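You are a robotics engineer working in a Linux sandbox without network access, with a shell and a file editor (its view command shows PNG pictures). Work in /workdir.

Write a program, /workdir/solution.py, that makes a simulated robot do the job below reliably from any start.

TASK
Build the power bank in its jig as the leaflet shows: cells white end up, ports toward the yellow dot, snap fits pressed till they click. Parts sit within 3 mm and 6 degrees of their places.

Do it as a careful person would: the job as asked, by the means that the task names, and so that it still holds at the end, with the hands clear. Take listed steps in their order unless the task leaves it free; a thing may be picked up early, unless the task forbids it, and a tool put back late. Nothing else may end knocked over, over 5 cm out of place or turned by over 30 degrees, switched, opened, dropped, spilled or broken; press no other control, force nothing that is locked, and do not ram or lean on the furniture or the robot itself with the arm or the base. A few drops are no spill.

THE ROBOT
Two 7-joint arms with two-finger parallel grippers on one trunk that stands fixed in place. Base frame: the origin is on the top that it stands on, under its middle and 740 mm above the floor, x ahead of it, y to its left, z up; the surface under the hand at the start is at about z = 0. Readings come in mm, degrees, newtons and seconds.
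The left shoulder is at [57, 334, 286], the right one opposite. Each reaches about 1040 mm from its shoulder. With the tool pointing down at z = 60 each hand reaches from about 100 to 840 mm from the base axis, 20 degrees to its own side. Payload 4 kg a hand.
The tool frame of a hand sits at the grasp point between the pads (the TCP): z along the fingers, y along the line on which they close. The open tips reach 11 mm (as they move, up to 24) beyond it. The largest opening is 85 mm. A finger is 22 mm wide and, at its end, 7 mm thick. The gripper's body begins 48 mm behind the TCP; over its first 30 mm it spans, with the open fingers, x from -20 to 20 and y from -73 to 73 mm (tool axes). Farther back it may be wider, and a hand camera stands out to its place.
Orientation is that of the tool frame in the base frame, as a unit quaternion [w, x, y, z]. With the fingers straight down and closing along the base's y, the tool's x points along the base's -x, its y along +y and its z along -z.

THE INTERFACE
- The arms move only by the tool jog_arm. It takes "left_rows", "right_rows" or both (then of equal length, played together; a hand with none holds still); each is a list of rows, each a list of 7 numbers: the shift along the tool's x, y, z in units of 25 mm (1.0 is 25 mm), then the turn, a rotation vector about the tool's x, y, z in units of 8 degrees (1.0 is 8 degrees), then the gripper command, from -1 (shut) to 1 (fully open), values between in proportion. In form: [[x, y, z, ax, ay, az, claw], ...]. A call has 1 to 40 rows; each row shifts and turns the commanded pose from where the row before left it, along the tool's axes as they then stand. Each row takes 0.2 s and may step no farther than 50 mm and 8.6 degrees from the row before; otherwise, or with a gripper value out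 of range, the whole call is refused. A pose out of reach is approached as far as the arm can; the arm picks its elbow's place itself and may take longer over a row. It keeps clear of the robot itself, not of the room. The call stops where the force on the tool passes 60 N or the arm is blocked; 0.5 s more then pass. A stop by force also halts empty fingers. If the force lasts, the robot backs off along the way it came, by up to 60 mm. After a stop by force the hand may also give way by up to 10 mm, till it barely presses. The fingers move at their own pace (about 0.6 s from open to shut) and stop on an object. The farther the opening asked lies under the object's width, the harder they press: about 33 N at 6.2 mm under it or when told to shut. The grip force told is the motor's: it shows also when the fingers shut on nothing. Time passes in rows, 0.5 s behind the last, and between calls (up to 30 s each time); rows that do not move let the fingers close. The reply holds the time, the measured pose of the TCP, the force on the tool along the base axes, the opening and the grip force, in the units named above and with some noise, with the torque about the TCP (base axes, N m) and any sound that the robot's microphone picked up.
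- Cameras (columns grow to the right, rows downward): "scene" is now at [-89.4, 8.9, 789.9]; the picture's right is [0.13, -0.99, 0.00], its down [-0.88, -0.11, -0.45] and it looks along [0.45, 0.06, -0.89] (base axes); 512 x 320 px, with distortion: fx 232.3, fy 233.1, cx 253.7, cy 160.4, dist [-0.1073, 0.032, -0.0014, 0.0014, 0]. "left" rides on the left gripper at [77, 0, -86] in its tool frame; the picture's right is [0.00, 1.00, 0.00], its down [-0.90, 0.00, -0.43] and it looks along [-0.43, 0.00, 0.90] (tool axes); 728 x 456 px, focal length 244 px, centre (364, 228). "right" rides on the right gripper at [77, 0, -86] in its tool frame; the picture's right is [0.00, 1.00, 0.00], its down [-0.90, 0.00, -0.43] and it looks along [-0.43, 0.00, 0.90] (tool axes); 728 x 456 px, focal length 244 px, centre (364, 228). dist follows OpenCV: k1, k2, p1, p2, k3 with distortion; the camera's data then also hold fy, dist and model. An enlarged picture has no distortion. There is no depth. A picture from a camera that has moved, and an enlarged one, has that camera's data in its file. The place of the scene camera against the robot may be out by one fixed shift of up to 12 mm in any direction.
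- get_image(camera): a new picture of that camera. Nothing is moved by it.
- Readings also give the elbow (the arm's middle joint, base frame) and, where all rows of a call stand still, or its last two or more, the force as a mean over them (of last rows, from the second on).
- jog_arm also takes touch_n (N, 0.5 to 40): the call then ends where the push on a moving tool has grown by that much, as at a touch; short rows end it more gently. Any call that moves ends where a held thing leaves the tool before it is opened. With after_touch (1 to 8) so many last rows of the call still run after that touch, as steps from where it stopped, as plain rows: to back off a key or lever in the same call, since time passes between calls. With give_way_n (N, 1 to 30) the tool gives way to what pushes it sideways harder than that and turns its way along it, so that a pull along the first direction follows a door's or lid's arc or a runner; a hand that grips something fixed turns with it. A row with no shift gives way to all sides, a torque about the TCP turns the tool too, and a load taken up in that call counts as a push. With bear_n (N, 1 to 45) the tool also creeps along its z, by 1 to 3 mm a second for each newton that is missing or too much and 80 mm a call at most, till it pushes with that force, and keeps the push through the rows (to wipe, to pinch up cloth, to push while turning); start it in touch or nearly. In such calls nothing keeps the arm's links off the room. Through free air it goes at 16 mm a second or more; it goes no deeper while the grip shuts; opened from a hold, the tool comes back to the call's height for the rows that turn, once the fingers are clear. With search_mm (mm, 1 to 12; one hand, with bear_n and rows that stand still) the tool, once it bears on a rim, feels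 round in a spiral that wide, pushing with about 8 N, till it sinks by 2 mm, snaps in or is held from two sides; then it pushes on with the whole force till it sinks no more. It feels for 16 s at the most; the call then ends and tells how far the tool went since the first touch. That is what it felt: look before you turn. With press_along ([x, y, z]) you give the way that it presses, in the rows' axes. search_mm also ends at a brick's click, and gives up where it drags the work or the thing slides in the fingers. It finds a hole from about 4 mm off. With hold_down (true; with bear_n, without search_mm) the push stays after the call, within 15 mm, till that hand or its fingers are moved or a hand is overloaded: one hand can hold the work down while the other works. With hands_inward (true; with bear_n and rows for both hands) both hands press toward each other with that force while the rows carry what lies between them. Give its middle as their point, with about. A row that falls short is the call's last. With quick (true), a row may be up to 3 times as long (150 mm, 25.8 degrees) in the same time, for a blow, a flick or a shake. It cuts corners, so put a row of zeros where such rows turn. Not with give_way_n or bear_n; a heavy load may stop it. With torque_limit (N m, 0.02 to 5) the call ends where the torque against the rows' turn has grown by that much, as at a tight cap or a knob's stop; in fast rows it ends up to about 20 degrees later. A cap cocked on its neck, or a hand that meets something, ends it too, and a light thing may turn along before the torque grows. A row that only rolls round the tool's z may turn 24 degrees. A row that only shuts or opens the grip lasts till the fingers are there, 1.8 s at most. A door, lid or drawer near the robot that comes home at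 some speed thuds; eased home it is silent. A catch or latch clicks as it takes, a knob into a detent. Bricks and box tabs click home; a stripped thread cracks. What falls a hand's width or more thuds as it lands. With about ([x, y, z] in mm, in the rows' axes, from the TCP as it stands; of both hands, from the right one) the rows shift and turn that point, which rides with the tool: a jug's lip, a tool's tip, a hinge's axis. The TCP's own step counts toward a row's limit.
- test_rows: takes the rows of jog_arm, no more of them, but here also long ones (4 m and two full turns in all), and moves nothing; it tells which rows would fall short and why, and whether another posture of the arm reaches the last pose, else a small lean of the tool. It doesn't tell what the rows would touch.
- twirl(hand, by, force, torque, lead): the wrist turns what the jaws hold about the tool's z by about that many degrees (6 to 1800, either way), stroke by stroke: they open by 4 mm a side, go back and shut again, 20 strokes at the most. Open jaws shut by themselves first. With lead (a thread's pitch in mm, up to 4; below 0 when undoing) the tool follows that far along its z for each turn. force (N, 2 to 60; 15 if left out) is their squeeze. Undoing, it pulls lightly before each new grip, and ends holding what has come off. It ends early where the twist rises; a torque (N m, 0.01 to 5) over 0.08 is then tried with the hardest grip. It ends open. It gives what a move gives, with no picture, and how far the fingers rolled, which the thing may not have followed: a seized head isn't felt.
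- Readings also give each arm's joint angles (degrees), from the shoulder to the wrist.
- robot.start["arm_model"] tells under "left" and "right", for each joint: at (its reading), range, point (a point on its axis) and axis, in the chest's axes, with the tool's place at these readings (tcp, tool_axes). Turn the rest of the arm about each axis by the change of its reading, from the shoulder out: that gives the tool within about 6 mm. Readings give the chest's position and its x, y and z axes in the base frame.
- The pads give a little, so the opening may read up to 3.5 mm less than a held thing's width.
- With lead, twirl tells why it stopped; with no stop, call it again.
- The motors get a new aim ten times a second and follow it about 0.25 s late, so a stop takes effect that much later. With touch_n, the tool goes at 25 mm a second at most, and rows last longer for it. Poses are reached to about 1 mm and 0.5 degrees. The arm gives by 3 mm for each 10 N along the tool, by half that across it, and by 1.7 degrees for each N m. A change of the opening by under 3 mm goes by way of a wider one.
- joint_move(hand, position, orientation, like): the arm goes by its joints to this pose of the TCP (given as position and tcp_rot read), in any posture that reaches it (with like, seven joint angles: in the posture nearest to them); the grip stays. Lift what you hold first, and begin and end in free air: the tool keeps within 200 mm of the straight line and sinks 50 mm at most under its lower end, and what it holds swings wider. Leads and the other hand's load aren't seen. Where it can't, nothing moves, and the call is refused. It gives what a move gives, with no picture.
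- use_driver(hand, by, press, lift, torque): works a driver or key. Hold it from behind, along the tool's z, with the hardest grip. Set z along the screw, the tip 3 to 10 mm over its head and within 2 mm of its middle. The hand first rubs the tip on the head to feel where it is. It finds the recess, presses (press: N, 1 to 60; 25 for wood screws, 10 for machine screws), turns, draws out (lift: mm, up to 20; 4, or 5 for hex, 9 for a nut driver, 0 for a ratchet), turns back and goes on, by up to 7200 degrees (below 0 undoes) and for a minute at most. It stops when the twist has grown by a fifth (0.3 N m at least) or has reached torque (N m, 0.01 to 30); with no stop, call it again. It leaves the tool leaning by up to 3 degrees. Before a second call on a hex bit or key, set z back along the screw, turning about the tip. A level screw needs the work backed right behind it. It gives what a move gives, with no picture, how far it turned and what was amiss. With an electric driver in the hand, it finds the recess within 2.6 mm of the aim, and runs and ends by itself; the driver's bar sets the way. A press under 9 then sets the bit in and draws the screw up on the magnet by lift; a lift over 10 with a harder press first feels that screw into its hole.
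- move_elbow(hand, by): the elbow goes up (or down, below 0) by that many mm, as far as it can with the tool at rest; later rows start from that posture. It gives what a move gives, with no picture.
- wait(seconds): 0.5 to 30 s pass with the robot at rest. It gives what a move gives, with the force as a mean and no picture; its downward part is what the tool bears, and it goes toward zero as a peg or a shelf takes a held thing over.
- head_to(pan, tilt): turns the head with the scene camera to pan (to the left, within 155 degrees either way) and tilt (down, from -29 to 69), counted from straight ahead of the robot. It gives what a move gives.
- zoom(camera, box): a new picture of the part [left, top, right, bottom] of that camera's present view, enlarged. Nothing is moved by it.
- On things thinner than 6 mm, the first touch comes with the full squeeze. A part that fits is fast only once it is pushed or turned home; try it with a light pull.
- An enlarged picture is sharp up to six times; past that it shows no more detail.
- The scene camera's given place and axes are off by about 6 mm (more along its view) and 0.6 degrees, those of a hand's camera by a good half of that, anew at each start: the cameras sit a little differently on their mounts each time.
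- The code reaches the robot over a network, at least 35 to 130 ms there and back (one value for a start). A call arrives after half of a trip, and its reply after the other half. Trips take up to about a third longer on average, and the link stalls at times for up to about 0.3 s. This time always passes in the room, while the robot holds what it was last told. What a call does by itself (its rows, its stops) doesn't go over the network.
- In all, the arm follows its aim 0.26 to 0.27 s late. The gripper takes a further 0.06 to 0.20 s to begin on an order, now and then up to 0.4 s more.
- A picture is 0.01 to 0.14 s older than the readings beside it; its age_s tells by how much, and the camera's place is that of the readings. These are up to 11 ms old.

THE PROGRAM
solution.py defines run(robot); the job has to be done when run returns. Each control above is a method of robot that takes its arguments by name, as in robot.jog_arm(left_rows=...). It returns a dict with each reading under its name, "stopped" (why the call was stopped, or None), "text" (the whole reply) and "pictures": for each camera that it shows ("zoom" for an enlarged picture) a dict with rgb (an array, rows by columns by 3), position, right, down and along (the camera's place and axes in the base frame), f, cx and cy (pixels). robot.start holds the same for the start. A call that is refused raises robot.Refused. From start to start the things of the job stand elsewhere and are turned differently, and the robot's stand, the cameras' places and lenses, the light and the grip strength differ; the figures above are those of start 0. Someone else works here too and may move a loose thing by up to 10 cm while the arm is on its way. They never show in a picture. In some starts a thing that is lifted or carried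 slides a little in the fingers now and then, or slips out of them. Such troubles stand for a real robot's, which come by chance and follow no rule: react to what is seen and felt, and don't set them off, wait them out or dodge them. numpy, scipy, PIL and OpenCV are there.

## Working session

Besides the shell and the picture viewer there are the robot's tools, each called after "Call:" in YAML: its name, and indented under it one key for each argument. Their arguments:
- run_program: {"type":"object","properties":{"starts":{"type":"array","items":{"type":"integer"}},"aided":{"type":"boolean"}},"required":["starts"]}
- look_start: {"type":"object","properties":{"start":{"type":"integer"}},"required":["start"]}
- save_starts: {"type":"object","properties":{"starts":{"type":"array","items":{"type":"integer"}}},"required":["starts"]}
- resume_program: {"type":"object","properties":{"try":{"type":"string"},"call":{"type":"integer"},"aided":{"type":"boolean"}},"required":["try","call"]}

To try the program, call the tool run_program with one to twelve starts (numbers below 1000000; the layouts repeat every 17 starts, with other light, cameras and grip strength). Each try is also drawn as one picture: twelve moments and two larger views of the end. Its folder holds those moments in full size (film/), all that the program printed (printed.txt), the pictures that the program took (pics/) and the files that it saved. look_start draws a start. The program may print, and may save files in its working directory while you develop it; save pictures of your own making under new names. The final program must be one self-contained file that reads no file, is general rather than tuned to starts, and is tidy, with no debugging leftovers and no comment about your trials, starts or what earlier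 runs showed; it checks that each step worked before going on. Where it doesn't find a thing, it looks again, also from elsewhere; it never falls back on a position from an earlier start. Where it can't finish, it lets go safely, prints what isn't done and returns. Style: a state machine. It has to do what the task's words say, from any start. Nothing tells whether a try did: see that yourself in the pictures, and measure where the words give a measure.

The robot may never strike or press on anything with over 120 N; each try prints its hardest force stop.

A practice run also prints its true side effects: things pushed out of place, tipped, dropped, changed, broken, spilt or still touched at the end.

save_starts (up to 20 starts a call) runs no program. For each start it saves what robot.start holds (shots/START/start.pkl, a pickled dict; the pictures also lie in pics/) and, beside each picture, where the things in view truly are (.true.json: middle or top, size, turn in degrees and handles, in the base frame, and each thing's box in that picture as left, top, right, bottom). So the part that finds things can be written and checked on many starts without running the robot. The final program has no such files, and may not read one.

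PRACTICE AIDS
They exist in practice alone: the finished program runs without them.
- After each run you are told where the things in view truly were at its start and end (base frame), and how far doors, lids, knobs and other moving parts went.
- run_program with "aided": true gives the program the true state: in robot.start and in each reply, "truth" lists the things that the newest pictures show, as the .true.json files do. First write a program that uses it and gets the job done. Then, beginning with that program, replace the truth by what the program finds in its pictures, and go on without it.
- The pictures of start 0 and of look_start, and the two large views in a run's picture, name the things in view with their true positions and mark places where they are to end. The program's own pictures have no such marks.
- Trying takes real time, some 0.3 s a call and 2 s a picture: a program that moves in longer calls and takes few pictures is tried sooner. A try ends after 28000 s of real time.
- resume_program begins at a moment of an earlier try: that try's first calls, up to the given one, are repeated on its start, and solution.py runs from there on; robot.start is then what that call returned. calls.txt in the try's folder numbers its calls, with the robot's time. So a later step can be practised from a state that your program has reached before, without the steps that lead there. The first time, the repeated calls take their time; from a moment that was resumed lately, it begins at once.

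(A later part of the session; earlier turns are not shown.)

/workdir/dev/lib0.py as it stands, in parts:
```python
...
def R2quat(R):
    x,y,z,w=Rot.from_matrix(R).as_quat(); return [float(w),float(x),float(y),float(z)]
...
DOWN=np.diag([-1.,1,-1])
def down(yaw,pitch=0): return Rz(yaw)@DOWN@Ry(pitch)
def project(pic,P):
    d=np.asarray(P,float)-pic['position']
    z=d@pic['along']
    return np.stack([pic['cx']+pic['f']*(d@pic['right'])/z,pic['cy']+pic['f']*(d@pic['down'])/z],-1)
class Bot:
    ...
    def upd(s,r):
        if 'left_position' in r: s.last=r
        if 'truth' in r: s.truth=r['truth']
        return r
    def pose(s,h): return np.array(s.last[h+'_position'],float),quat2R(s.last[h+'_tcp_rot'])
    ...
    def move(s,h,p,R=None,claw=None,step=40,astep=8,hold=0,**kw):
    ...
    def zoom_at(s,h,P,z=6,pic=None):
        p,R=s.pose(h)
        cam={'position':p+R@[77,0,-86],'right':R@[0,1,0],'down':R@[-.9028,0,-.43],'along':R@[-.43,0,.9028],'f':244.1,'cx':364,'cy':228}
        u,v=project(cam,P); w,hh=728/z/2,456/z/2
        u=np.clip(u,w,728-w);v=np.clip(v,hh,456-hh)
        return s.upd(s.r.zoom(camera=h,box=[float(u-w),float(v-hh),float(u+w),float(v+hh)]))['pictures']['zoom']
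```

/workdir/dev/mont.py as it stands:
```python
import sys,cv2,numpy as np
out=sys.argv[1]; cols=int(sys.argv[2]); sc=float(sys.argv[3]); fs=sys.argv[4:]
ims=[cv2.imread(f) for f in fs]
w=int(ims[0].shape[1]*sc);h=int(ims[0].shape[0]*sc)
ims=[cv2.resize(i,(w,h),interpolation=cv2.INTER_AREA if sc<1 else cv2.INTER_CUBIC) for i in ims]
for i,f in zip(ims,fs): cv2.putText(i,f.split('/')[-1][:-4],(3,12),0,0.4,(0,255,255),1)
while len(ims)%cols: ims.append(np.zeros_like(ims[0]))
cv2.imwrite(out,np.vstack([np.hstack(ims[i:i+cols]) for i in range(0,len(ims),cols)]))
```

Call:
run_program:
  starts: [0]
  aided: true

```text
start 0: the program ran to its end; ended at 48 s after 46 calls; force stops 0; side effects: none; picture: runs/006_start0/film.png
truly, at the start (base frame, mm): purple cell middle [404.0, 247.0, 33.0], turned -111.0 degrees; purple cell middle [404.0, 328.0, 33.0], turned -48.0 degrees; purple cell middle [460.0, 272.0, 37.0], turned 16.0 degrees; purple cell middle [460.0, 239.0, 37.0], turned 69.0 degrees; purple cell middle [460.0, 206.0, 37.0], turned 122.0 degrees; purple cell middle [450.0, -8.0, 33.0], turned -141.0 degrees; red cell holder middle [523.0, 441.0, 9.0], turned -44.0 degrees; white bottom cap middle [138.0, 230.0, 7.0], turned -8.0 degrees; black cell holder middle [236.0, 77.0, 13.0], turned 146.0 degrees; charge board middle [175.0, -253.0, 7.0], turned -16.0 degrees; torch reflector middle [441.0, 110.0, 6.0], turned 176.0 degrees; teal sleeve middle [461.0, -252.0, 46.0], turned -103.0 degrees; white top cap middle [184.0, -63.0, 5.0], turned -120.0 degrees; orange button middle [309.0, -360.0, 5.0], turned 168.0 degrees; yellow torch lens middle [387.0, -353.0, 5.0], turned 113.0 degrees; dust stopper middle [383.0,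 -251.0, 7.0], turned -73.0 degrees
truly, at the end (base frame, mm): purple cell middle [404.0, 247.0, 33.0], turned -111.0 degrees; purple cell middle [404.0, 328.0, 33.0], turned -48.0 degrees; purple cell middle [460.0, 272.0, 37.0], turned 16.0 degrees; purple cell middle [460.0, 239.0, 37.0], turned 69.0 degrees; purple cell middle [460.0, 206.0, 37.0], turned 122.0 degrees; purple cell middle [450.0, -8.0, 33.0], turned -141.0 degrees; red cell holder middle [523.0, 441.0, 9.0], turned -44.0 degrees; white bottom cap middle [138.0, 230.0, 7.0], turned -8.0 degrees; black cell holder middle [236.0, 77.0, 13.0], turned 146.0 degrees; charge board middle [175.0, -253.0, 7.0], turned -16.0 degrees; torch reflector middle [441.0, 110.0, 6.0], turned 176.0 degrees; teal sleeve middle [461.0, -252.0, 46.0], turned -103.0 degrees; white top cap middle [184.0, -63.0, 5.0], turned -120.0 degrees; orange button middle [309.0, -360.0, 5.0], turned 168.0 degrees; yellow torch lens middle [387.0, -353.0, 5.0], turned 113.0 degrees; dust stopper middle [383.0, -251.0, 7.0], turned -73.0 degrees
right 0 260 90 [-2.2  1.6  0.1] [0.22 0.04 0.05]
right 0 260 64.5 [ 3.3 -1.1  1.1] [-0.46 -0.11  0.23]
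right 0 260 40 [-1.1  0.7 -0.7] [ 0.11  0.26 -0.02]
right 0 380 64.5 [-1.1  1.   0. ] [ 0.   -0.34 -0.23]
right -45 260 64.5 [-0.5 -1.  -1.8] [ 0.21 -0.09  0.03]
right -90 260 64.5 [ 1.4 -1.1  0.8] [0.08 0.08 0.32]
right -90 260 90 [-0.1 -0.4 -0.4] [-0.15 -0.08 -0.45]
right -135 260 64.5 [-0.1  1.3  1.1] [-0.02 -0.26 -0.03]
right -170 260 75 [-0.8 -0.1 -0.3] [0.56 0.03 0.14]
right -90 260 45 [ 1.3 -0.7 -0.8] [ 0.08 -0.12 -0.01]
right 0 260 75 [-1.1  0.4  0.6] [-0.1  -0.17 -0.12]
left 0 260 90 [1.  1.2 0.1] [-0.09 -0.09 -0.14]
left 0 260 64.5 [0.4 0.2 0.1] [ 0.11  0.23 -0.11]
left 0 260 40 [ 1.6 -0.5 -0.6] [-0.13 -0.21  0.5 ]
left 0 380 64.5 [-1.6  1.3  1.6] [0.34 0.11 0.  ]
left 45 260 64.5 [ 1.8 -0.3 -2.2] [-0.36 -0.03 -0.28]
left 90 260 64.5 [ 0.3 -0.2  1. ] [ 0.24  0.24 -0.16]
left 90 260 90 [-0.4 -0.2  1. ] [ 0.24 -0.18  0.39]
left 135 260 64.5 [-0.3  0.4 -0.1] [-0.3  -0.12  0.03]
left 170 260 75 [ 1.4 -0.4  0. ] [ 0.01  0.1  -0.09]
left 90 260 45 [-0.7 -1.1 -0.3] [-0.02  0.2   0.33]
left 0 260 75 [-1.4  0.7 -0.4] [ 0.12 -0.17 -0.1 ]
```

```bash
cd /workdir; ls runs/006_start0; F=($(ls runs/006_start0/pics/*zoom.png)); python3 dev/mont.py /tmp/m.png 2 1 ${F[0]} ${F[1]} ${F[2]} ${F[9]}
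```

```text
cal.pkl
calls.txt
film
film.png
pics
printed.txt
solution.py
```

View /tmp/m.png

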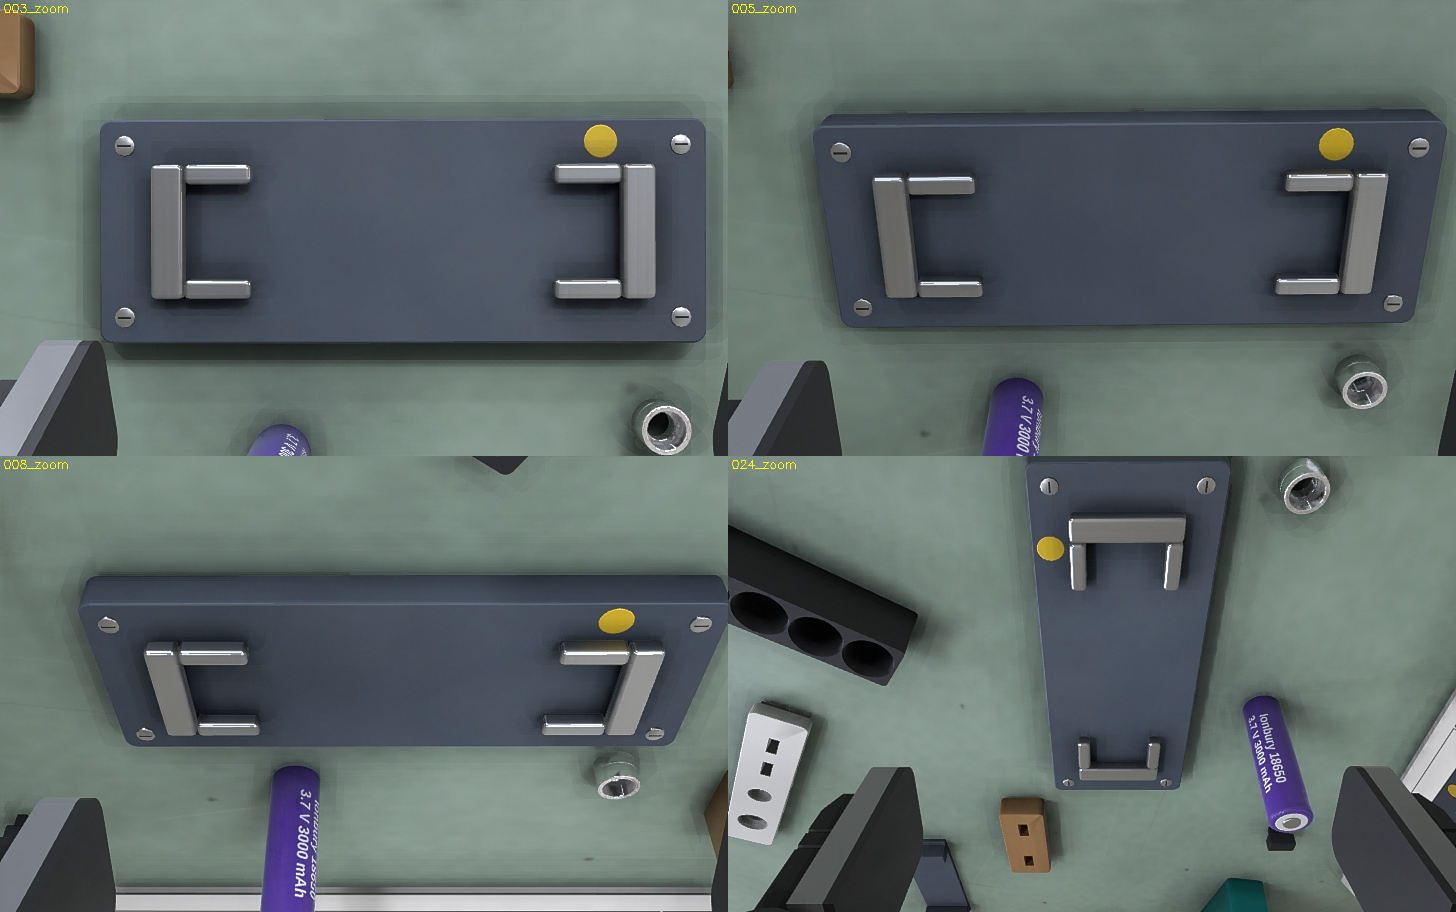

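```bash
cd /workdir; cat > dev/cal1.py <<'EOF'
import sys;sys.path.insert(0,'/workdir/dev')
from lib0 import *
from scipy.optimize import least_squares
np.set_printoptions(precision=3,suppress=True,linewidth=160)
D=pickle.load(open('runs/006_start0/cal.pkl','rb'))
def ray(pic,u,v): return pic['along']+(u-pic['cx'])/pic['f']*pic['right']+(v-pic['cy'])/pic['f']*pic['down']
def onz(pic,u,v,z):
    d=ray(pic,u,v);return pic['position']+d*(z-pic['position'][2])/d[2]
P0=np.array([onz(D[0][1],u,v,12) for u,v in((124,146),(681,144),(681,316),(125,317),(600,141))])
print(P0)
obs=[]
for k,(h,pic,(tp,tR),j) in enumerate(D):
    im=pic['rgb'].astype(np.float32)
    print(k,h,tR.T@(pic['position']-tp),tR.T@pic['along'])
    for i,P in enumerate(P0):
        s=10;g=np.arange(-90,91)/s
        X,Y=np.meshgrid(g,g);W=np.stack([P[0]+X,P[1]+Y,0*X+12],-1);uv=project(pic,W).astype(np.float32)
        o=cv2.remap(im,uv[...,0]-.5,uv[...,1]-.5,cv2.INTER_LINEAR)
        if i<4: m=(o[...,0]>95)&(abs(o[...,0]-o[...,1])<12)
        else: m=o[...,0]-o[...,2]>50
        m=cv2.morphologyEx(m.astype(np.uint8),cv2.MORPH_CLOSE,np.ones((13,13),np.uint8))
        n,l,st,c=cv2.connectedComponentsWithStats(m)
        for q in range(1,n):
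            w,hh,a=st[q,2:]
            ex=(60 if i<4 else 100)
            if abs(w-ex)<9 and abs(hh-ex)<9 and a>.68*w*hh:
                Q=P+[(c[q,0]-90)/s,(c[q,1]-90)/s,0];Q[2]=12
                obs.append((k,i,project(pic,Q)))
print(len(obs))
def res(x,usef=True,usetcp=False):
    P=x[:15].reshape(5,3);r=[]
    for k,i,uv in obs:
        h,pic,(tp,tR),j=D[k];m=x[15:22] if h=='right' else x[22:29]
        C=np.stack([pic['right'],pic['down'],pic['along']],1)
        pos=pic['position']
        if usetcp: pos=tp+C@np.array([[0,1,0],[-.9026,0,-.4304],[-.4304,0,.9026]])@[77,0,-86]
        q=Rot.from_rotvec(np.radians(m[3:6])).as_matrix().T@(C.T@(P[i]-pos)-m[:3])
        f=pic['f']*(1+m[6]/100*usef)
        r+=[(q[0]/q[2]*f+pic['cx']-uv[0])*q[2]/f,(q[1]/q[2]*f+pic['cy']-uv[1])*q[2]/f]
    return np.array(r)
for usef in (0,1):
  for usetcp in (0,1):
    s=least_squares(res,np.r_[P0.ravel(),np.zeros(14)],args=(usef,usetcp),loss='soft_l1',f_scale=.3)
    print(usef,usetcp,'rms',np.sqrt(np.mean(s.fun**2)));print(s.x[15:22],s.x[22:])
    if not usef and not usetcp:
        print(s.x[:15].reshape(5,3))
        r=s.fun.reshape(-1,2);ks=np.array([o[0] for o in obs])
        for k in range(len(D)): print(k,(ks==k).sum(),r[ks==k].mean(0),r[ks==k].std(0))
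EOF
python3 dev/cal1.py
```

```text
[[350.169 -47.527  12.   ]
 [349.54  122.409  12.   ]
 [401.964 122.423  12.   ]
 [402.4   -47.195  12.   ]
 [348.628  97.742  12.   ]]
0 right [ 77.267  -0.406 -86.541] [-0.431  0.001  0.902]
1 right [ 77.225  -0.317 -86.659] [-0.429  0.002  0.903]
2 right [ 77.28   -0.137 -86.554] [-0.429  0.001  0.903]
3 right [ 77.187  -0.39  -86.165] [-0.43   0.001  0.903]
4 right [ 76.942  -0.923 -86.415] [-0.43   0.001  0.903]
5 right [ 76.221  -0.453 -86.492] [-0.43  -0.     0.903]
6 right [ 76.329  -0.478 -86.518] [-0.431 -0.001  0.903]
7 right [ 75.42    0.206 -85.737] [-0.429 -0.002  0.903]
8 right [ 76.524   0.72  -86.074] [-0.432 -0.002  0.902]
9 right [ 76.733  -0.601 -85.844] [-0.431 -0.001  0.902]
10 right [ 77.133  -0.076 -86.373] [-0.43  -0.001  0.903]
11 left [ 76.446   0.113 -86.133] [-0.431 -0.001  0.903]
12 left [ 76.844  -0.418 -85.692] [-0.43   0.001  0.903]
13 left [ 76.558  -0.675 -85.758] [-0.43   0.001  0.903]
14 left [ 76.572  -0.516 -85.845] [-0.43   0.     0.903]
15 left [ 77.112  -0.562 -85.741] [-0.43   0.001  0.903]
16 left [ 77.365   0.153 -85.973] [-0.432 -0.002  0.902]
17 left [ 77.14   -0.088 -85.638] [-0.43   0.001  0.903]
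18 left [ 77.172   0.552 -85.865] [-0.43  -0.     0.903]
19 left [ 76.496   0.477 -85.49 ] [-0.431 -0.001  0.902]
20 left [ 77.484  -0.212 -86.147] [-0.431  0.002  0.902]
21 left [ 76.4    -0.448 -85.692] [-0.43   0.     0.903]
31
0 0 rms 0.09692270844911227
[-5.743  3.118  2.205 -0.029 -0.344 -0.338  7.532] [-5.728 -5.312  4.794 -1.044  1.215 -1.587 40.437]
[[353.973 -53.971  12.554]
 [352.619 113.902  12.18 ]
 [404.611 114.383  12.341]
 [405.94  -53.555  12.573]
 [351.782  89.961  11.659]]
0 5 [0.078 0.087] [0.063 0.051]
1 5 [-0.014  0.006] [0.034 0.04 ]
2 3 [-0.164  0.079] [0.036 0.035]
3 5 [-0.009 -0.01 ] [0.027 0.035]
4 4 [ 0.064 -0.004] [0.036 0.099]
5 0 [nan nan] [nan nan]
6 0 [nan nan] [nan nan]
7 0 [nan nan] [nan nan]
8 0 [nan nan] [nan nan]
9 0 [nan nan] [nan nan]
10 5 [-0.014 -0.133] [0.046 0.043]
11 0 [nan nan] [nan nan]
12 0 [nan nan] [nan nan]
13 0 [nan nan] [nan nan]
14 0 [nan nan] [nan nan]
15 0 [nan nan] [nan nan]
16 1 [ 0.015 -0.031] [0. 0.]
17 0 [nan nan] [nan nan]
18 1 [ 0.164 -0.025] [0. 0.]
19 2 [-0.148  0.029] [0.226 0.041]
20 0 [nan nan] [nan nan]
21 0 [nan nan] [nan nan]
0 1 rms 0.07678843508605174
[ -5.47    4.247   0.678   0.01   -0.445   0.241 -14.101] [-0.911  1.373  2.485  0.226  0.37  -0.079 14.188]
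1 0 rms 0.09671256338204791
[-5.776  3.11   2.202 -0.028 -0.345 -0.339 -0.289] [-5.56  -4.959 -0.187 -0.97   1.19  -1.515  1.521]
1 1 rms 0.0752685056045502
[-5.553  4.222  0.683  0.01  -0.446  0.224 -0.723] [-0.952  1.104 -2.737  0.16   0.382 -0.104  1.305]/workdir/dev/cal1.py:48: RuntimeWarning: Mean of empty slice.
  for k in range(len(D)): print(k,(ks==k).sum(),r[ks==k].mean(0),r[ks==k].std(0))
numpy/_core/_methods.py:136: RuntimeWarning: invalid value encountered in divide
  ret = um.true_divide(
numpy/_core/_methods.py:222: RuntimeWarning: Degrees of freedom <= 0 for slice
  ret = _var(a, axis=axis, dtype=dtype, out=out, ddof=ddof,
numpy/_core/_methods.py:180: RuntimeWarning: invalid value encountered in divide
  arrmean = um.true_divide(arrmean, div, out=arrmean,
numpy/_core/_methods.py:211: RuntimeWarning: invalid value encountered in divide
  ret = um.true_divide(
```

```bash
cd /workdir; sed -i 's/g=np.arange(-90,91)/g=np.arange(-180,181)/; s/(c\[q,0\]-90)/(c[q,0]-180)/; s/(c\[q,1\]-90)/(c[q,1]-180)/; s/^    print(k,h,tR.T.*//; s/^print(P0)/P0+=[3,-7,0]/' dev/cal1.py; sed -i 's/if not usef and not usetcp:/if not usef:/' dev/cal1.py; python3 dev/cal1.py 2>/dev/null
```

```text
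103
0 0 rms 1.6300024949714644
[-5.202  2.986  2.26  -0.063 -0.487  0.006 -6.455] [-0.219  0.175  3.729  0.059  0.24  -0.511 -3.641]
[[353.736 -54.257  12.211]
 [353.322 113.649  12.373]
 [405.333 113.814  12.252]
 [405.791 -54.173  12.071]
 [352.411  89.66   11.731]]
0 6 [3.484 1.644] [8.035 3.116]
1 5 [-0.312  0.087] [0.057 0.048]
2 3 [-0.492  0.113] [0.043 0.036]
3 5 [-0.007  0.001] [0.025 0.048]
4 5 [0.084 0.237] [0.103 0.021]
5 5 [ 0.075 -0.173] [0.111 0.052]
6 5 [ 0.336 -0.054] [0.034 0.03 ]
7 4 [ 0.086 -0.393] [0.248 0.122]
8 5 [ 0.161 -0.488] [0.146 0.066]
9 5 [0.216 0.076] [0.267 0.066]
10 5 [-0.255 -0.014] [0.052 0.048]
11 5 [-0.243 -0.305] [0.081 0.043]
12 5 [-0.221  0.001] [0.06  0.046]
13 3 [ 0.07  -0.233] [0.109 0.058]
14 5 [ 0.055 -0.14 ] [0.02  0.089]
15 5 [ 0.5   -0.046] [0.049 0.1  ]
16 4 [0.352 0.068] [0.076 0.121]
17 5 [-0.029  0.251] [0.08  0.087]
18 5 [-0.025  0.336] [0.133 0.037]
19 5 [-0.167  0.298] [0.034 0.04 ]
20 3 [0.052 0.136] [0.044 0.049]
21 5 [-0.014 -0.556] [0.063 0.109]
0 1 rms 1.6278753882146038
[-5.622  3.599  1.636 -0.015 -0.404  0.231  2.275] [-0.424  0.272  3.768 -0.012  0.273 -0.266 19.065]
[[353.69  -53.726  12.617]
 [353.95  114.176  12.81 ]
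 [405.921 114.089  12.797]
 [405.708 -53.799  12.58 ]
 [352.912  90.173  12.221]]
0 6 [3.627 1.528] [8.061 3.122]
1 5 [0.107 0.054] [0.042 0.026]
2 3 [-0.099  0.025] [0.02  0.036]
3 5 [-0.096 -0.051] [0.071 0.031]
4 5 [-0.273  0.143] [0.044 0.05 ]
5 5 [-0.033  0.036] [0.039 0.07 ]
6 5 [ 0.122 -0.041] [0.04  0.027]
7 4 [0.001 0.084] [0.062 0.058]
8 5 [ 0.255 -0.451] [0.06  0.061]
9 5 [-0.177 -0.036] [0.097 0.037]
10 5 [ 0.033 -0.104] [0.035 0.044]
11 5 [0.302 0.115] [0.032 0.013]
12 5 [-0.096  0.012] [0.041 0.034]
13 3 [-0.101  0.057] [0.013 0.06 ]
14 5 [-0.013 -0.012] [0.015 0.043]
15 5 [ 0.142 -0.091] [0.029 0.038]
16 4 [0.14  0.054] [0.04  0.047]
17 5 [-0.208 -0.052] [0.052 0.05 ]
18 5 [0.049 0.01 ] [0.055 0.046]
19 5 [-0.224  0.147] [0.079 0.045]
20 3 [-0.095  0.012] [0.077 0.012]
21 5 [ 0.066 -0.264] [0.022 0.079]
1 0 rms 1.648482402017066
[-5.393  3.     1.163 -0.073 -0.466 -0.014 -0.976] [-0.117  0.185  4.4    0.062  0.227 -0.535 -1.623]
1 1 rms 1.6283585293494607
[-5.63   3.604  1.486 -0.014 -0.402  0.23   0.028] [-0.422  0.272  3.891 -0.011  0.273 -0.268 -0.076]
```

```bash
cd /workdir; python3 - <<'EOF'
src=open('dev/cal1.py').read().split('def res(')[0]
exec(src)
obs=[o for o in obs if np.linalg.norm(project(D[o[0]][1],P0[o[1]])-o[2])<45]
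M=np.array([[0,1,0],[-.9026,0,-.4304],[-.4304,0,.9026]]).T
def res(x,mode):
    P=x[:15].reshape(5,3);r=[]
    for k,i,uv in obs:
        h,pic,(tp,tR),j=D[k];m=x[15:21] if h=='right' else x[21:27]
        C=np.stack([pic['right'],pic['down'],pic['along']],1)
        pos=pic['position']
        if mode==1: pos=tp+C@M.T@[77,0,-86]
        if mode==2: C=tR@M;pos=tp+tR@[77,0,-86]
        if mode==3: C=tR@M
        q=Rot.from_rotvec(np.radians(m[3:6])).as_matrix().T@(C.T@(P[i]-pos)-m[:3])
        f=pic['f']
        r+=[(q[0]/q[2]*f+pic['cx']-uv[0])*q[2]/f,(q[1]/q[2]*f+pic['cy']-uv[1])*q[2]/f]
    return np.array(r)
for mode in range(4):
    s=least_squares(res,np.r_[P0.ravel(),np.zeros(12)],args=(mode,),loss='soft_l1',f_scale=.3)
    r=s.fun;print(mode,len(obs),np.sqrt(np.mean(r[abs(r)<2]**2)),s.x[15:21],s.x[21:], s.x[:12].reshape(4,3).mean(0))
for h,pic,(tp,tR),j in D:
    C=np.stack([pic['right'],pic['down'],pic['along']],1)
    print(h,pic['position']-tp-C@M.T@[77,0,-86],Rot.from_matrix(C@M.T@tR.T).as_rotvec(degrees=True),pic['age_s'],j)
EOF
```

```text
103
0 102 0.25219399006019017 [-5.223  2.945  2.004 -0.067 -0.484  0.013] [-0.235  0.162  3.439  0.059  0.243 -0.501] [379.556  29.772  12.188]
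1 102 0.15126616298602336 [-5.635  3.567  1.362 -0.018 -0.403  0.241] [-0.443  0.264  3.462 -0.012  0.276 -0.252] [379.83   30.197  12.674]
2 102 0.17041392106268674 [-5.738  3.936  1.234  0.049 -0.393  0.321] [-0.353  0.419  3.299  0.023  0.241 -0.178] [379.892  30.064  12.765]
3 102 0.3000252091078549 [-5.073  3.476  1.726  0.022 -0.516  0.216] [-0.066  0.331  3.16   0.093  0.185 -0.293] [379.724  29.536  12.356]
right [ 0.041 -0.353  0.623] [ 0.035 -0.026 -0.028] 0.018 [20.8, 52.8, -35.7, 65.4, 9.0, 86.1, 129.2]
right [-0.319 -0.004  0.579] [0.086 0.057 0.139] 0.042 [29.7, 32.2, -32.2, 97.2, 19.9, 55.9, 110.7]
right [-0.539 -0.034  0.277] [0.045 0.063 0.038] 0.039 [71.5, 25.6, -4.7, 117.5, 43.0, 39.1, 69.9]
right [-0.248 -0.33   0.117] [ 0.043  0.039 -0.005] 0.03 [34.9, 20.7, -31.5, 91.7, 11.6, 70.7, 111.6]
right [-0.575 -0.65   0.415] [ 0.058 -0.051 -0.043] 0.046 [41.0, 32.8, -17.8, 92.4, 11.5, 56.8, 72.4]
right [-0.402 -0.702  0.441] [0.045 0.055 0.104] 0.038 [46.6, 34.1, -6.5, 87.5, 4.1, 58.6, 35.5]
right [-0.5   -0.863  0.188] [-0.016  0.029  0.056] 0.022 [10.5, 25.0, -27.4, 115.5, -20.0, 28.7, 72.8]
right [-0.994 -1.085 -0.345] [0.129 0.029 0.02 ] 0.024 [57.4, 35.2, 15.1, 86.0, -10.0, 60.3, 5.0]
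right [-0.561 -0.623  0.089] [ 0.063  0.118 -0.062] 0.048 [71.4, 27.8, 27.7, 102.3, -9.6, 44.2, -31.2]
right [-0.703 -0.341  0.021] [-0.043  0.044 -0.036] 0.04 [62.5, 52.5, 6.9, 58.3, 4.9, 86.3, 31.4]
right [-0.14  -0.141  0.344] [-0.04   0.044  0.006] 0.035 [29.5, 37.3, -24.9, 85.8, 7.4, 66.4, 126.2]
left [ 0.574  0.044 -0.109] [-0.04  -0.009  0.011] 0.021 [6.6, 56.2, -56.1, 73.0, 23.6, 86.4, 121.4]
left [ 0.143 -0.321 -0.314] [ 0.096  0.007 -0.035] 0.045 [10.8, 35.5, -54.9, 104.1, 33.6, 58.5, 100.8]
left [ 0.447 -0.585 -0.127] [-0.003  0.051  0.054] 0.036 [49.3, 24.4, -30.2, 125.7, 58.4, 43.6, 56.2]
left [ 0.387 -0.464 -0.191] [-0.026  0.029  0.064] 0.037 [6.4, 22.9, -63.9, 98.9, 21.3, 71.5, 104.6]
left [ 0.266 -0.443 -0.291] [ 0.019  0.044 -0.005] 0.039 [20.8, 34.0, -41.7, 99.2, 26.1, 57.3, 62.5]
left [ 0.002 -0.235  0.106] [ 0.092 -0.152  0.056] 0.041 [27.9, 32.6, -29.1, 95.5, 18.5, 56.4, 26.4]
left [-0.02  -0.315 -0.277] [-0.018  0.038  0.061] 0.031 [-13.4, 28.6, -50.5, 119.2, 0.5, 27.8, 59.3]
left [-0.237 -0.535 -0.165] [ 0.013 -0.048  0.042] 0.044 [33.7, 31.6, -15.3, 93.6, 9.3, 56.1, -7.0]
left [-0.521 -0.305 -0.552] [ 0.053  0.025 -0.006] 0.035 [45.9, 22.6, -2.4, 108.3, 11.3, 41.3, -46.2]
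left [-0.007 -0.48   0.034] [ 0.03  -0.002  0.123] 0.039 [46.9, 48.1, -20.6, 70.8, 23.9, 82.1, 19.6]
left [ 0.468 -0.375 -0.442] [0.007 0.037 0.058] 0.044 [7.6, 42.5, -54.8, 93.0, 27.0, 68.1, 112.1]
```

```bash
cd /workdir; cat > dev/e4.py <<'EOF'
def run(robot):
    b=Bot(robot); h='left'
    np.set_printoptions(precision=2,suppress=True)
    b.move(h,[300,260,80],down(0))
    def jog(rows,**kw):
        r=b.upd(robot.jog_arm(left_rows=rows,**kw)); return r
    def show(t):
        r=b.last;print(t,r['time'],r['left_position'],Rot.from_matrix(b.pose(h)[1]@DOWN).as_rotvec(degrees=True),r['left_gripper_width'],r['left_grip_force'],r['left_force'],r['stopped'])
    show('arr')
    for i in range(2): jog([[0]*6+[1]]*2); show('hold')
    for d in (.2,.2,.2,-.2,-.2,-.2,1,-1): jog([[d/25,0,0,0,0,0,1]]); show('x%s'%d)
    for d in (.3,.3,-.3,-.3): jog([[0,d/25,0,0,0,0,1]]); show('y%s'%d)
    for c in (1,.5,0,-.2,-.4,-.6,-.8,-1):
        b.move(h,[300,260,34],down(0),claw=c,hold=3); show('c%s'%c)
        r=jog([[0,0,1/25,0,0,0,c]]*30,touch_n=3); show(' touch')
        if c==0: print(r['text'],r.keys())
        jog([[0]*6+[c]]*2); show(' hold')
        if c in(0,-.6): robot.get_image(camera='left')
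    b.move(h,[300,260,60],down(0),claw=1)
    r=robot.test_rows(left_rows=[[200/25,0,0,0,0,0,1]]);print(r)
    r=robot.test_rows(left_rows=[[0,0,0,0,0,10,1]]);print(r)
    r=robot.test_rows(left_rows=[[0,0,0,0,0,-10,1]]);print(r)
EOF
cat dev/lib0.py dev/e4.py > solution.py; sed -i "s/print(r)$/print({k:v for k,v in r.items() if k!='truth'})/" solution.py
```

```text
(no output)
```

Call:
run_program:
  starts: [0]
  aided: true

```text
start 0: the program ran to its end; ended at 62 s after 45 calls; force stops 0; side effects: none; picture: runs/007_start0/film.png
truly, at the start (base frame, mm): purple cell middle [404.0, 247.0, 33.0], turned -111.0 degrees; purple cell middle [404.0, 328.0, 33.0], turned -48.0 degrees; purple cell middle [460.0, 272.0, 37.0], turned 16.0 degrees; purple cell middle [460.0, 239.0, 37.0], turned 69.0 degrees; purple cell middle [460.0, 206.0, 37.0], turned 122.0 degrees; purple cell middle [450.0, -8.0, 33.0], turned -141.0 degrees; red cell holder middle [523.0, 441.0, 9.0], turned -44.0 degrees; white bottom cap middle [138.0, 230.0, 7.0], turned -8.0 degrees; black cell holder middle [236.0, 77.0, 13.0], turned 146.0 degrees; charge board middle [175.0, -253.0, 7.0], turned -16.0 degrees; torch reflector middle [441.0, 110.0, 6.0], turned 176.0 degrees; teal sleeve middle [461.0, -252.0, 46.0], turned -103.0 degrees; white top cap middle [184.0, -63.0, 5.0], turned -120.0 degrees; orange button middle [309.0, -360.0, 5.0], turned 168.0 degrees; yellow torch lens middle [387.0, -353.0, 5.0], turned 113.0 degrees; dust stopper middle [383.0, -251.0, 7.0], turned -73.0 degrees
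truly, at the end (base frame, mm): purple cell middle [404.0, 247.0, 33.0], turned -111.0 degrees; purple cell middle [404.0, 328.0, 33.0], turned -48.0 degrees; purple cell middle [460.0, 272.0, 37.0], turned 16.0 degrees; purple cell middle [460.0, 239.0, 37.0], turned 69.0 degrees; purple cell middle [460.0, 206.0, 37.0], turned 122.0 degrees; purple cell middle [450.0, -8.0, 33.0], turned -141.0 degrees; red cell holder middle [523.0, 441.0, 9.0], turned -44.0 degrees; white bottom cap middle [138.0, 230.0, 7.0], turned -8.0 degrees; black cell holder middle [236.0, 77.0, 13.0], turned 146.0 degrees; charge board middle [175.0, -253.0, 7.0], turned -16.0 degrees; torch reflector middle [441.0, 110.0, 6.0], turned 176.0 degrees; teal sleeve middle [461.0, -252.0, 46.0], turned -103.0 degrees; white top cap middle [184.0, -63.0, 5.0], turned -120.0 degrees; orange button middle [309.0, -360.0, 5.0], turned 168.0 degrees; yellow torch lens middle [387.0, -353.0, 5.0], turned 113.0 degrees; dust stopper middle [383.0, -251.0, 7.0], turned -73.0 degrees
 260.0, 23.3] [0.   0.23 0.  ] 34.6 0.1 [0.1, 0.1, 0.0] stopped in row 13 (left hand): the force on the tool changed by as much as was asked; the commanded pose now lies on the row's line, as far along as the tool got
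 hold 39.5 [299.4, 260.1, 23.3] [0.   0.23 0.  ] 34.6 0.0 [-0.3, -0.4, -0.3] None
c-0.4 40.8 [300.1, 260.1, 32.9] [ 0.11 -0.23  0.11] 25.3 0.0 [-1.1, 0.4, 0.2] None
 touch 43.9 [300.7, 260.2, 24.0] [ 0.11 -0.23  0.11] 25.3 0.0 [0.9, -0.3, 0.8] stopped in row 13 (left hand): the force on the tool changed by as much as was asked; the commanded pose now lies on the row's line, as far along as the tool got
 hold 44.9 [300.7, 260.2, 24.0] [ 0.11 -0.23  0.11] 25.3 0.2 [0.4, -0.4, -0.2] None
c-0.6 46.2 [299.7, 260.1, 32.7] [0.11 0.34 0.  ] 17.0 0.0 [0.4, -0.4, 1.0] None
 touch 49.2 [299.6, 260.3, 24.4] [0.11 0.34 0.  ] 17.4 0.1 [-1.7, -0.1, 0.4] stopped in row 12 (left hand): the force on the tool changed by as much as was asked; the commanded pose now lies on the row's line, as far along as the tool got
 hold 50.1 [299.6, 260.2, 24.4] [0.11 0.34 0.  ] 17.4 0.0 [0.2, -0.4, -0.3] None
c-0.8 51.5 [299.1, 259.5, 33.7] [-0.34 -0.23  0.  ] 9.0 0.0 [-0.4, -0.8, -1.0] None
 touch 54.4 [299.2, 259.5, 24.4] [-0.34 -0.23  0.11] 9.0 0.1 [0.5, 1.0, 1.3] stopped in row 12 (left hand): the force on the tool changed by as much as was asked; the commanded pose now lies on the row's line, as far along as the tool got
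 hold 55.4 [299.2, 259.3, 24.4] [-0.34 -0.23  0.  ] 9.0 0.0 [-0.7, -0.6, 0.7] None
c-1 56.7 [300.1, 259.8, 33.8] [ 0.11 -0.11  0.  ] 0.0 26.8 [0.1, 0.1, 0.4] None
 touch 59.7 [300.7, 260.2, 23.8] [ 0.11 -0.11  0.  ] 0.0 26.6 [-0.5, -0.6, 0.7] stopped in row 12 (left hand): the force on the tool changed by as much as was asked; the commanded pose now lies on the row's line, as far along as the tool got
 hold 60.6 [300.7, 260.2, 23.8] [ 0.11 -0.11  0.  ] 0.0 26.5 [0.5, 0.0, 1.1] None
{'stopped': None, 'text': 'left hand would fall short: row 1 (row 1: joint 4 at its end (1 is at the shoulder); short by 169.0 mm and 0.0 degrees; no clear posture reaches the last pose from here)', 'left hand would fall short': 'row 1 (row 1: joint 4 at its end (1 is at the shoulder); short by 169.0 mm and 0.0 degrees; no clear posture reaches the last pose from here)', 'pictures': {}}
{'stopped': None, 'text': 'every row is in reach', 'every row is in reach': '', 'pictures': {}}
{'stopped': None, 'text': 'every row is in reach', 'every row is in reach': '', 'pictures': {}}
```

```bash
cd /workdir; head -c 3800 $(ls -d runs/* | tail -1)/printed.txt
```

```text
arr 2.2 [299.0, 257.9, 79.0] [-0.11  0.    0.  ] 85.4 0.0 [0.7, -0.6, 0.6] None
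hold 3.2 [299.4, 258.1, 79.4] [ 0.   -0.11  0.  ] 85.4 0.1 [0.5, -0.3, -0.1] None
hold 4.2 [299.4, 258.1, 79.3] [ 0.   -0.11  0.  ] 85.4 0.0 [-0.5, 0.9, 0.5] None
x0.2 4.9 [299.1, 259.0, 80.6] [ 0.   -0.11  0.11] 85.4 0.1 [-0.3, -0.5, -0.3] None
x0.2 5.7 [299.1, 259.0, 80.5] [ 0.   -0.11  0.  ] 85.4 0.0 [-0.1, -0.2, 0.1] None
x0.2 6.5 [299.1, 259.0, 80.5] [ 0.   -0.11  0.  ] 85.4 0.1 [0.2, 0.4, -0.4] None
x-0.2 7.2 [299.1, 259.0, 80.5] [ 0.   -0.11  0.  ] 85.4 0.1 [0.0, -1.2, -0.1] None
x-0.2 8.0 [299.1, 259.0, 80.5] [ 0.   -0.11  0.  ] 85.4 0.0 [1.0, -0.9, -0.7] None
x-0.2 8.8 [300.2, 259.3, 80.7] [ 0.   -0.11  0.  ] 85.4 0.0 [-0.4, 0.3, -0.2] None
x1 9.5 [299.3, 259.7, 80.2] [ 0.   -0.11  0.  ] 85.4 0.0 [-0.6, 0.8, 0.3] None
x-1 10.3 [299.6, 259.8, 79.3] [-0.11  0.    0.  ] 85.4 0.0 [0.0, -1.1, -0.3] None
y0.3 11.1 [299.7, 259.4, 79.7] [ 0.   -0.11  0.  ] 85.4 0.0 [0.4, 0.5, -0.1] None
y0.3 11.8 [299.7, 259.4, 79.7] [ 0.   -0.11  0.  ] 85.4 0.1 [-0.5, -0.3, 0.9] None
y-0.3 12.6 [299.7, 259.4, 79.7] [ 0.   -0.11  0.  ] 85.4 0.0 [-0.2, 1.4, 0.1] None
y-0.3 13.4 [299.7, 259.5, 79.7] [ 0.   -0.11  0.  ] 85.4 0.0 [0.1, 0.3, 0.6] None
c1 15.0 [299.6, 260.6, 34.5] [0. 0. 0.] 85.4 0.1 [-0.6, 0.3, 0.1] None
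 touch 20.6 [298.9, 260.1, 10.8] [0. 0. 0.] 85.4 0.2 [-0.3, 0.8, 1.5] stopped in row 26 (left hand): the force on the tool changed by as much as was asked; the commanded pose now lies on the row's line, as far along as the tool got
 hold 21.6 [299.1, 260.0, 10.8] [ 0.   -0.11  0.  ] 85.4 0.0 [-0.6, 0.3, 1.6] None
c0.5 23.0 [301.3, 260.1, 34.6] [0.   0.34 0.11] 64.3 0.0 [0.6, 0.2, 0.2] None
 touch 27.2 [300.2, 260.2, 17.9] [0.   0.34 0.  ] 64.3 0.2 [0.3, -0.3, 0.7] stopped in row 18 (left hand): the force on the tool changed by as much as was asked; the commanded pose now lies on the row's line, as far along as the tool got
 hold 28.2 [300.3, 260.1, 17.9] [0.   0.34 0.  ] 64.3 0.4 [-0.6, -0.1, 0.9] None
c0 29.5 [300.6, 260.0, 34.1] [ 0.11 -0.23  0.11] 42.4 0.1 [1.3, -0.2, -0.8] None
 touch 33.0 [301.0, 259.7, 22.1] [ 0.   -0.23  0.  ] 42.4 0.5 [0.2, -0.1, -0.4] stopped in row 15 (left hand): the force on the tool changed by as much as was asked; the commanded pose now lies on the row's line, as far along as the tool got
time: 33.0
left_position: [301.0, 259.7, 22.1]
left_tcp_rot: [0.002, 0.0, 1.0, 0.0]
left_force: [0.2, -0.1, -0.4]
left_moment: [-0.04, 0.01, 0.0]
left_gripper_width: 42.4
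left_grip_force: 0.5
left_joint angles: [-3.6, 34.9, -26.4, 142.2, 69.7, 15.8, 92.5]
left_elbow: [296.1, 351.1, 632.4]
right_position: [442.2, -126.0, 294.5]
right_tcp_rot: [0.0, 0.0, 1.0, 0.0]
right_force: [0.3, -0.3, 0.5]
right_moment: [0.0, 0.0, 0.02]
right_gripper_width: 85.3
right_grip_force: 0.0
right_joint angles: [2.8, 22.0, -36.5, 86.2, 13.2, 76.2, 139.5]
right_elbow: [214.2, -329.8, 676.5]
left joints allow a turn about the tool's z of: [90.0, -360.0]
chest position: [-0.1, 0.1, 285.8]
chest axes: [[1.0, 0.0, 0.0], [0.0, 1.0, 0.0], [0.0, 0.0, 1.0]]
head pan, tilt: [7.2, 63.1]
stopped in row 15 (left hand): the force on the tool changed by as much as was asked; the commanded pose now lies on the row's line, as far along as the tool got dict_keys(['stopped', 'text', 'time', 'left_position', 'left_tcp_rot', 'left_force', 'left_moment', 'left_gripper_width', 'left_grip_force', 'left_joint angles', 'left_elbow', 'right_position', 'right_tcp_rot', 'right_force', 'right_moment', 'right_gripper_width', 'right_grip_force', 'right_joint angles', 'right_elbow', "left joints allow a turn about the tool's z of", 'chest position', 'chest axes', 'head pan, tilt', 'stopped in row 15 (left hand)', 'truth', 'pictures'])
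 hold 34.0 [301.0, 259.7, 22.1] [ 0.   -0.23  0.  ] 42.4 0.3 [
```

```bash
cd /workdir; cat > dev/lib1.py <<'EOF'
TIP=lambda w: float(np.interp(w,[0,9,17,25.3,34.6,42.4,64.3,85.4],[23.8,24.4,24.4,24,23.3,22.1,17.9,10.8]))
CL=lambda w: float(np.clip(w/42.5-1,-1,1))
class Arm:
    def __init__(s,b,h):
        s.b=b;s.h=h;s.p,s.R=b.pose(h);s.claw=1.;s.sg=1 if h=='left' else -1
    def pose(s): return s.b.pose(s.h)
    def g(s,k): return s.b.last[s.h+'_'+k]
    def jog(s,rows,**kw):
        r=s.b.upd(s.b.r.jog_arm(**{s.h+'_rows':rows},**kw))
        for k in r:
            if 'sound' in k or 'hear' in k: print('   SOUND',k,r[k])
        return r
    def path(s,poses,hold=0,step=40,**kw):
        rows=[];p,R=s.p,s.R
        for p1,R1 in poses:
            p1=np.array(p1,float);rows+=s.b.rows(p,R,p1,R1,s.claw,step);p,R=p1,R1
        rows+=[[0]*6+[s.claw]]*hold
        while rows:
            r=s.jog(rows[:40],**kw);rows=rows[40:]
            if r['stopped']: break
        if r['stopped']:
            if not kw: print('STOP',r['stopped'])
            d=p-s.p;d/=np.linalg.norm(d)+1e-9;s.p=s.p+d*((s.pose()[0]-s.p)@d)
        else: s.p,s.R=p,R
        return r
    def to(s,p,R=None,**kw): return s.path([(p,s.R if R is None else R)],**kw)
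    def yaw(s):
        az=np.degrees(np.arctan2(s.p[1]-330*s.sg,s.p[0]-60));return s.wrap(np.degrees(np.arctan2(-s.R[1,0],-s.R[0,0])),s.p)
    def wrap(s,y,p):
        az=np.degrees(np.arctan2(p[1]-330*s.sg,p[0]-60));return az+s.sg*((s.sg*(y-az)+25)%360-25)
    def fly(s,p,yaw,**kw):
        y0=s.yaw();y1=s.wrap(yaw,p);p=np.array(p,float);n=int(max(2,abs(y1-y0)/8+1,np.linalg.norm(p-s.p)/40+1))
        return s.path([(s.p+(p-s.p)*t,down(y0+(y1-y0)*t)) for t in np.arange(1,n+1)/n],**kw)
    def grip(s,w):
        s.claw=CL(w);return s.jog([[0]*6+[s.claw]]*2)
    def jm(s,p,R,**kw):
        r=s.b.upd(s.b.r.joint_move(hand=s.h,position=[float(v) for v in p],orientation=R2quat(R),**kw));s.p=np.array(p,float);s.R=R;return r
    def say(s,t):
        p,R=s.pose();print(t,s.b.last['time'],p,'err',np.round(p-s.p,1),np.round(Rot.from_matrix(R@s.R.T).as_rotvec(degrees=True),1),'w',s.g('gripper_width'),s.g('grip_force'),'F',s.g('force'),(s.b.last['stopped'] or '')[:18])
def tr(b,name): return [t for t in b.truth if t['name']==name]
EOF
cat > dev/e5.py <<'EOF'
def run(robot):
    b=Bot(robot);A={h:Arm(b,h) for h in('left','right')};T={t['name']:t for t in robot.start['truth']}
    D=[]
    for h,names in (('left',['red cell holder','black cell holder','torch reflector','purple cell']),('right',['white bottom cap','charge board','white top cap','orange button','yellow torch lens','dust stopper'])):
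        a=A[h];o=A['right' if h=='left' else 'left']
        a.fly([400,400*a.sg,250],90*a.sg);o.fly([400,400*o.sg,250],90*o.sg)
        j0=o.g('joint angles');p0,R0=o.p,o.R
        # viewer: camera looks along +-y
        C=np.array([[0,0,1],[1,0,0],[0,a.sg,0]],float).T;C[:,0]=np.cross(C[:,1],C[:,2])
        M=np.array([[0,1,0],[-.9026,0,-.4304],[-.4304,0,.9026]]).T
        Rv=C@M.T;S=np.array([360,0,240.]);cam=S-[0,a.sg*230,0]
        for n in names:
            t=T[n];P=np.array(t['centre']);L,W,H=t['size']
            yaw=t['yaw'] if L>50 or 'stop' in n else 60*a.sg
            yaw=min((yaw,yaw+180),key=lambda y:abs(abs(a.wrap(y,P)-np.degrees(np.arctan2(P[1]-330*a.sg,P[0]-60)))-120))
            if 'bottom' in n: o.fly([420,480,250],90)
            tipz={'purple cell':48,'charge board':0.3}.get(n,1.5)
            a.fly([P[0],P[1],150],yaw);a.grip(W+14)
            a.to([P[0],P[1],tipz+TIP(W)],hold=2);a.say(n);a.grip(0);a.say('  grip')
            gp=a.p.copy()
            a.to([P[0],P[1],150]);a.say('  lift')
            if 'bottom' in n: a.fly([330,0,260],-120)
            if n==names[0] or 'bottom' in n: o.jm(cam-Rv@[77,0,-86],Rv)
            zc=gp[2]-H/2
            a.fly(S+[0,0,zc],0 if L>50 else 90*a.sg)
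            D.append((n,a.h,a.pose(),b.zoom_at(a.h,S,2 if L<50 else 1.3),'own'))
            D.append((n,o.h,o.pose(),b.zoom_at(o.h,S,4.5 if L>50 else 6) if False else b.upd(robot.zoom(camera=o.h,box=[364-50,228-80,364+50,228+80] if L>50 else [364-60,228-38,364+60,228+38]))['pictures']['zoom'],a.pose()))
            p1,R1=a.p,a.R;Q=Rot.from_euler('x',-a.sg*50,degrees=True).as_matrix()
            a.to(S+Q@(p1-S),Q@R1)
            D.append((n,o.h,o.pose(),b.upd(robot.zoom(camera=o.h,box=[364-50,228-80,364+50,228+80] if L>50 else [364-60,228-38,364+60,228+38]))['pictures']['zoom'],a.pose()))
            a.to(p1,R1)
            if 'bottom' in n: P=np.array([470,-430,0]);yaw=-90
            a.fly([P[0],P[1],150],yaw);a.to([P[0],P[1],gp[2]+.5],hold=1);a.grip(W+14);a.to([P[0],P[1],150])
        a.fly([400,400*a.sg,250],90*a.sg);a.grip(85);o.jm(p0,R0,like=j0)
    pickle.dump(D,open('show.pkl','wb'))
EOF
cat dev/lib0.py dev/lib1.py dev/e5.py > solution.py
```

```text
(no output)
```

Call:
run_program:
  starts: [0]
  aided: true

```text
start 0: the program ran to its end; ended at 296 s after 164 calls; force stops 0; side effects: none; picture: runs/008_start0/film.png
truly, at the start (base frame, mm): purple cell middle [404.0, 247.0, 33.0], turned -111.0 degrees; purple cell middle [404.0, 328.0, 33.0], turned -48.0 degrees; purple cell middle [460.0, 272.0, 37.0], turned 16.0 degrees; purple cell middle [460.0, 239.0, 37.0], turned 69.0 degrees; purple cell middle [460.0, 206.0, 37.0], turned 122.0 degrees; purple cell middle [450.0, -8.0, 33.0], turned -141.0 degrees; red cell holder middle [523.0, 441.0, 9.0], turned -44.0 degrees; white bottom cap middle [138.0, 230.0, 7.0], turned -8.0 degrees; black cell holder middle [236.0, 77.0, 13.0], turned 146.0 degrees;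 charge board middle [175.0, -253.0, 7.0], turned -16.0 degrees; torch reflector middle [441.0, 110.0, 6.0], turned 176.0 degrees; teal sleeve middle [461.0, -252.0, 46.0], turned -103.0 degrees; white top cap middle [184.0, -63.0, 5.0], turned -120.0 degrees; orange button middle [309.0, -360.0, 5.0], turned 168.0 degrees; yellow torch lens middle [387.0, -353.0, 5.0], turned 113.0 degrees; dust stopper middle [383.0, -251.0, 7.0], turned -73.0 degrees
truly, at the end (base frame, mm): purple cell middle [404.0, 247.0, 33.0], turned -111.0 degrees; purple cell middle [404.0, 328.0, 33.0], turned -48.0 degrees; purple cell middle [460.0, 272.0, 37.0], turned 16.0 degrees; purple cell middle [460.0, 239.0, 37.0], turned 69.0 degrees; purple cell middle [460.0, 206.0, 37.0], turned 122.0 degrees; purple cell middle [449.0, -6.0, 33.0], turned -141.0 degrees; red cell holder middle [525.0, 439.0, 9.0], turned -44.0 degrees; white bottom cap middle [136.0, 224.0, 7.0], turned -8.0 degrees; black cell holder middle [236.0, 71.0, 13.0], turned 145.0 degrees; charge board middle [175.0, -253.0, 7.0], turned -16.0 degrees; torch reflector middle [443.0, 109.0, 6.0], turned 175.0 degrees; teal sleeve middle [461.0, -252.0, 46.0], turned -103.0 degrees; white top cap middle [184.0, -63.0, 5.0], turned -120.0 degrees; orange button middle [309.0, -360.0, 5.0], turned 168.0 degrees; dust stopper middle [383.0, -251.0, 7.0], turned -73.0 degrees; dust stopper middle [482.0, -120.0, 7.0], turned -180.0 degrees
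 
purple cell 94.7 [451.4  -8.1  72.2] err [ 1.4 -0.1 -0.2] [-0.1  0.1 -0.1] w 31.9 0.0 F [0.1, 0.5, 0.9] 
  grip 96.1 [451.4  -8.1  72.4] err [ 1.4 -0.1  0. ] [-0.1  0.1 -0.1] w 18.2 32.8 F [-0.8, 0.1, 0.5] 
  lift 97.0 [452.   -9.5 150.9] err [ 2.  -1.5  0.9] [-0.1  0.1 -0.1] w 18.2 32.9 F [0.0, -0.1, -0.4] 
white bottom cap 133.8 [146.2 215.5  31.3] err [  8.2 -14.5   6. ] [ 0.6 -0.2 -1.9] w 42.5 1.5 F [-0.4, 0.1, 5.5] 
  grip 135.2 [145.2 215.8  33.5] err [  7.2 -14.2   8.2] [ 0.1 -0.1 -1.8] w 0.1 22.3 F [0.1, -1.3, 10.9] 
STOP stopped in row 3 (right hand): the held thing left the tool; the commanded pose is now the measured one
  lift 136.2 [144.3 216.1  59.6] err [  6.3 -13.9   0. ] [ 0.3 -0.3 -1.8] w 0.1 26.5 F [0.1, 0.5, 0.7] stopped in row 3 (
charge board 171.7 [ 221.7 -306.5  146.8] err [ 46.7 -53.5 122.3] [  0.    0.1 -16. ] w 35.2 0.1 F [0.4, -0.4, -0.1] 
  grip 173.1 [ 221.7 -306.5  146.8] err [ 46.7 -53.5 122.3] [  0.    0.1 -16. ] w 0.2 25.0 F [0.6, -0.8, 0.5] 
  lift 174.5 [ 220.7 -305.3  271.8] err [ 45.7 -52.3 121.8] [  0.1  -0.  -16. ] w 0.2 25.6 F [-0.4, -0.1, -0.4] 
white top cap 196.1 [ 281.6 -123.9  146.9] err [ 97.6 -60.9 121.6] [ -0.1   0.1 -16.1] w 42.0 0.0 F [0.1, 0.5, -0.1] 
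  grip 197.5 [ 281.6 -123.9  147. ] err [ 97.6 -60.9 121.7] [ -0.1   0.1 -16.1] w 0.0 26.7 F [-0.4, -1.4, 0.2] 
  lift 198.8 [ 282.4 -123.5  270.2] err [ 98.4 -60.5 120.2] [  0.    0.  -16.1] w 0.0 26.4 F [0.1, 0.3, -0.6] 
orange button 221.9 [ 310.5 -479.5  237.5] err [   1.5 -119.5  211.6] [-13.5   2.  -16. ] w 26.4 0.1 F [-0.6, 0.4, 0.5] 
  grip 223.0 [ 310.5 -479.5  237.5] err [   1.5 -119.5  211.6] [-13.5   2.  -16. ] w 0.1 26.6 F [-0.4, -0.6, 0.0] 
  lift 224.4 [ 315.8 -453.9  357.6] err [  6.8 -93.9 207.6] [-13.3   1.8 -16. ] w 0.1 26.9 F [1.0, -0.1, -0.2] 
yellow torch lens 245.1 [ 385.3 -496.8  235.9] err [  -1.7 -143.8  210. ] [-13.6   2.  -16. ] w 30.4 0.0 F [-0.3, 1.1, 0.2] 
  grip 246.5 [ 385.3 -496.8  235.9] err [  -1.7 -143.8  210. ] [-13.6   2.  -16. ] w 0.0 26.5 F [-0.5, -0.5, -0.8] 
  lift 248.6 [ 393.  -469.3  356.1] err [   6.  -116.3  206.1] [-13.6   2.  -16. ] w 0.0 26.9 F [-0.4, 0.5, -0.5] 
dust stopper 266.6 [ 408.9 -399.6  211.6] err [  25.9 -148.6  185.7] [-13.7   2.1 -16.3] w 22.8 0.1 F [-0.6, -0.1, 0.6] 
  grip 267.7 [ 408.9 -399.6  211.6] err [  25.9 -148.6  185.7] [-13.7   2.1 -16.3] w 0.0 26.3 F [-0.6, 0.2, 0.3] 
  lift 269.1 [ 418.1 -373.1  330.9] err [  35.1 -122.1  180.9] [-13.6   1.9 -16.1] w 0.0 26.2 F [-0.8, 0.3, 0.3]
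```

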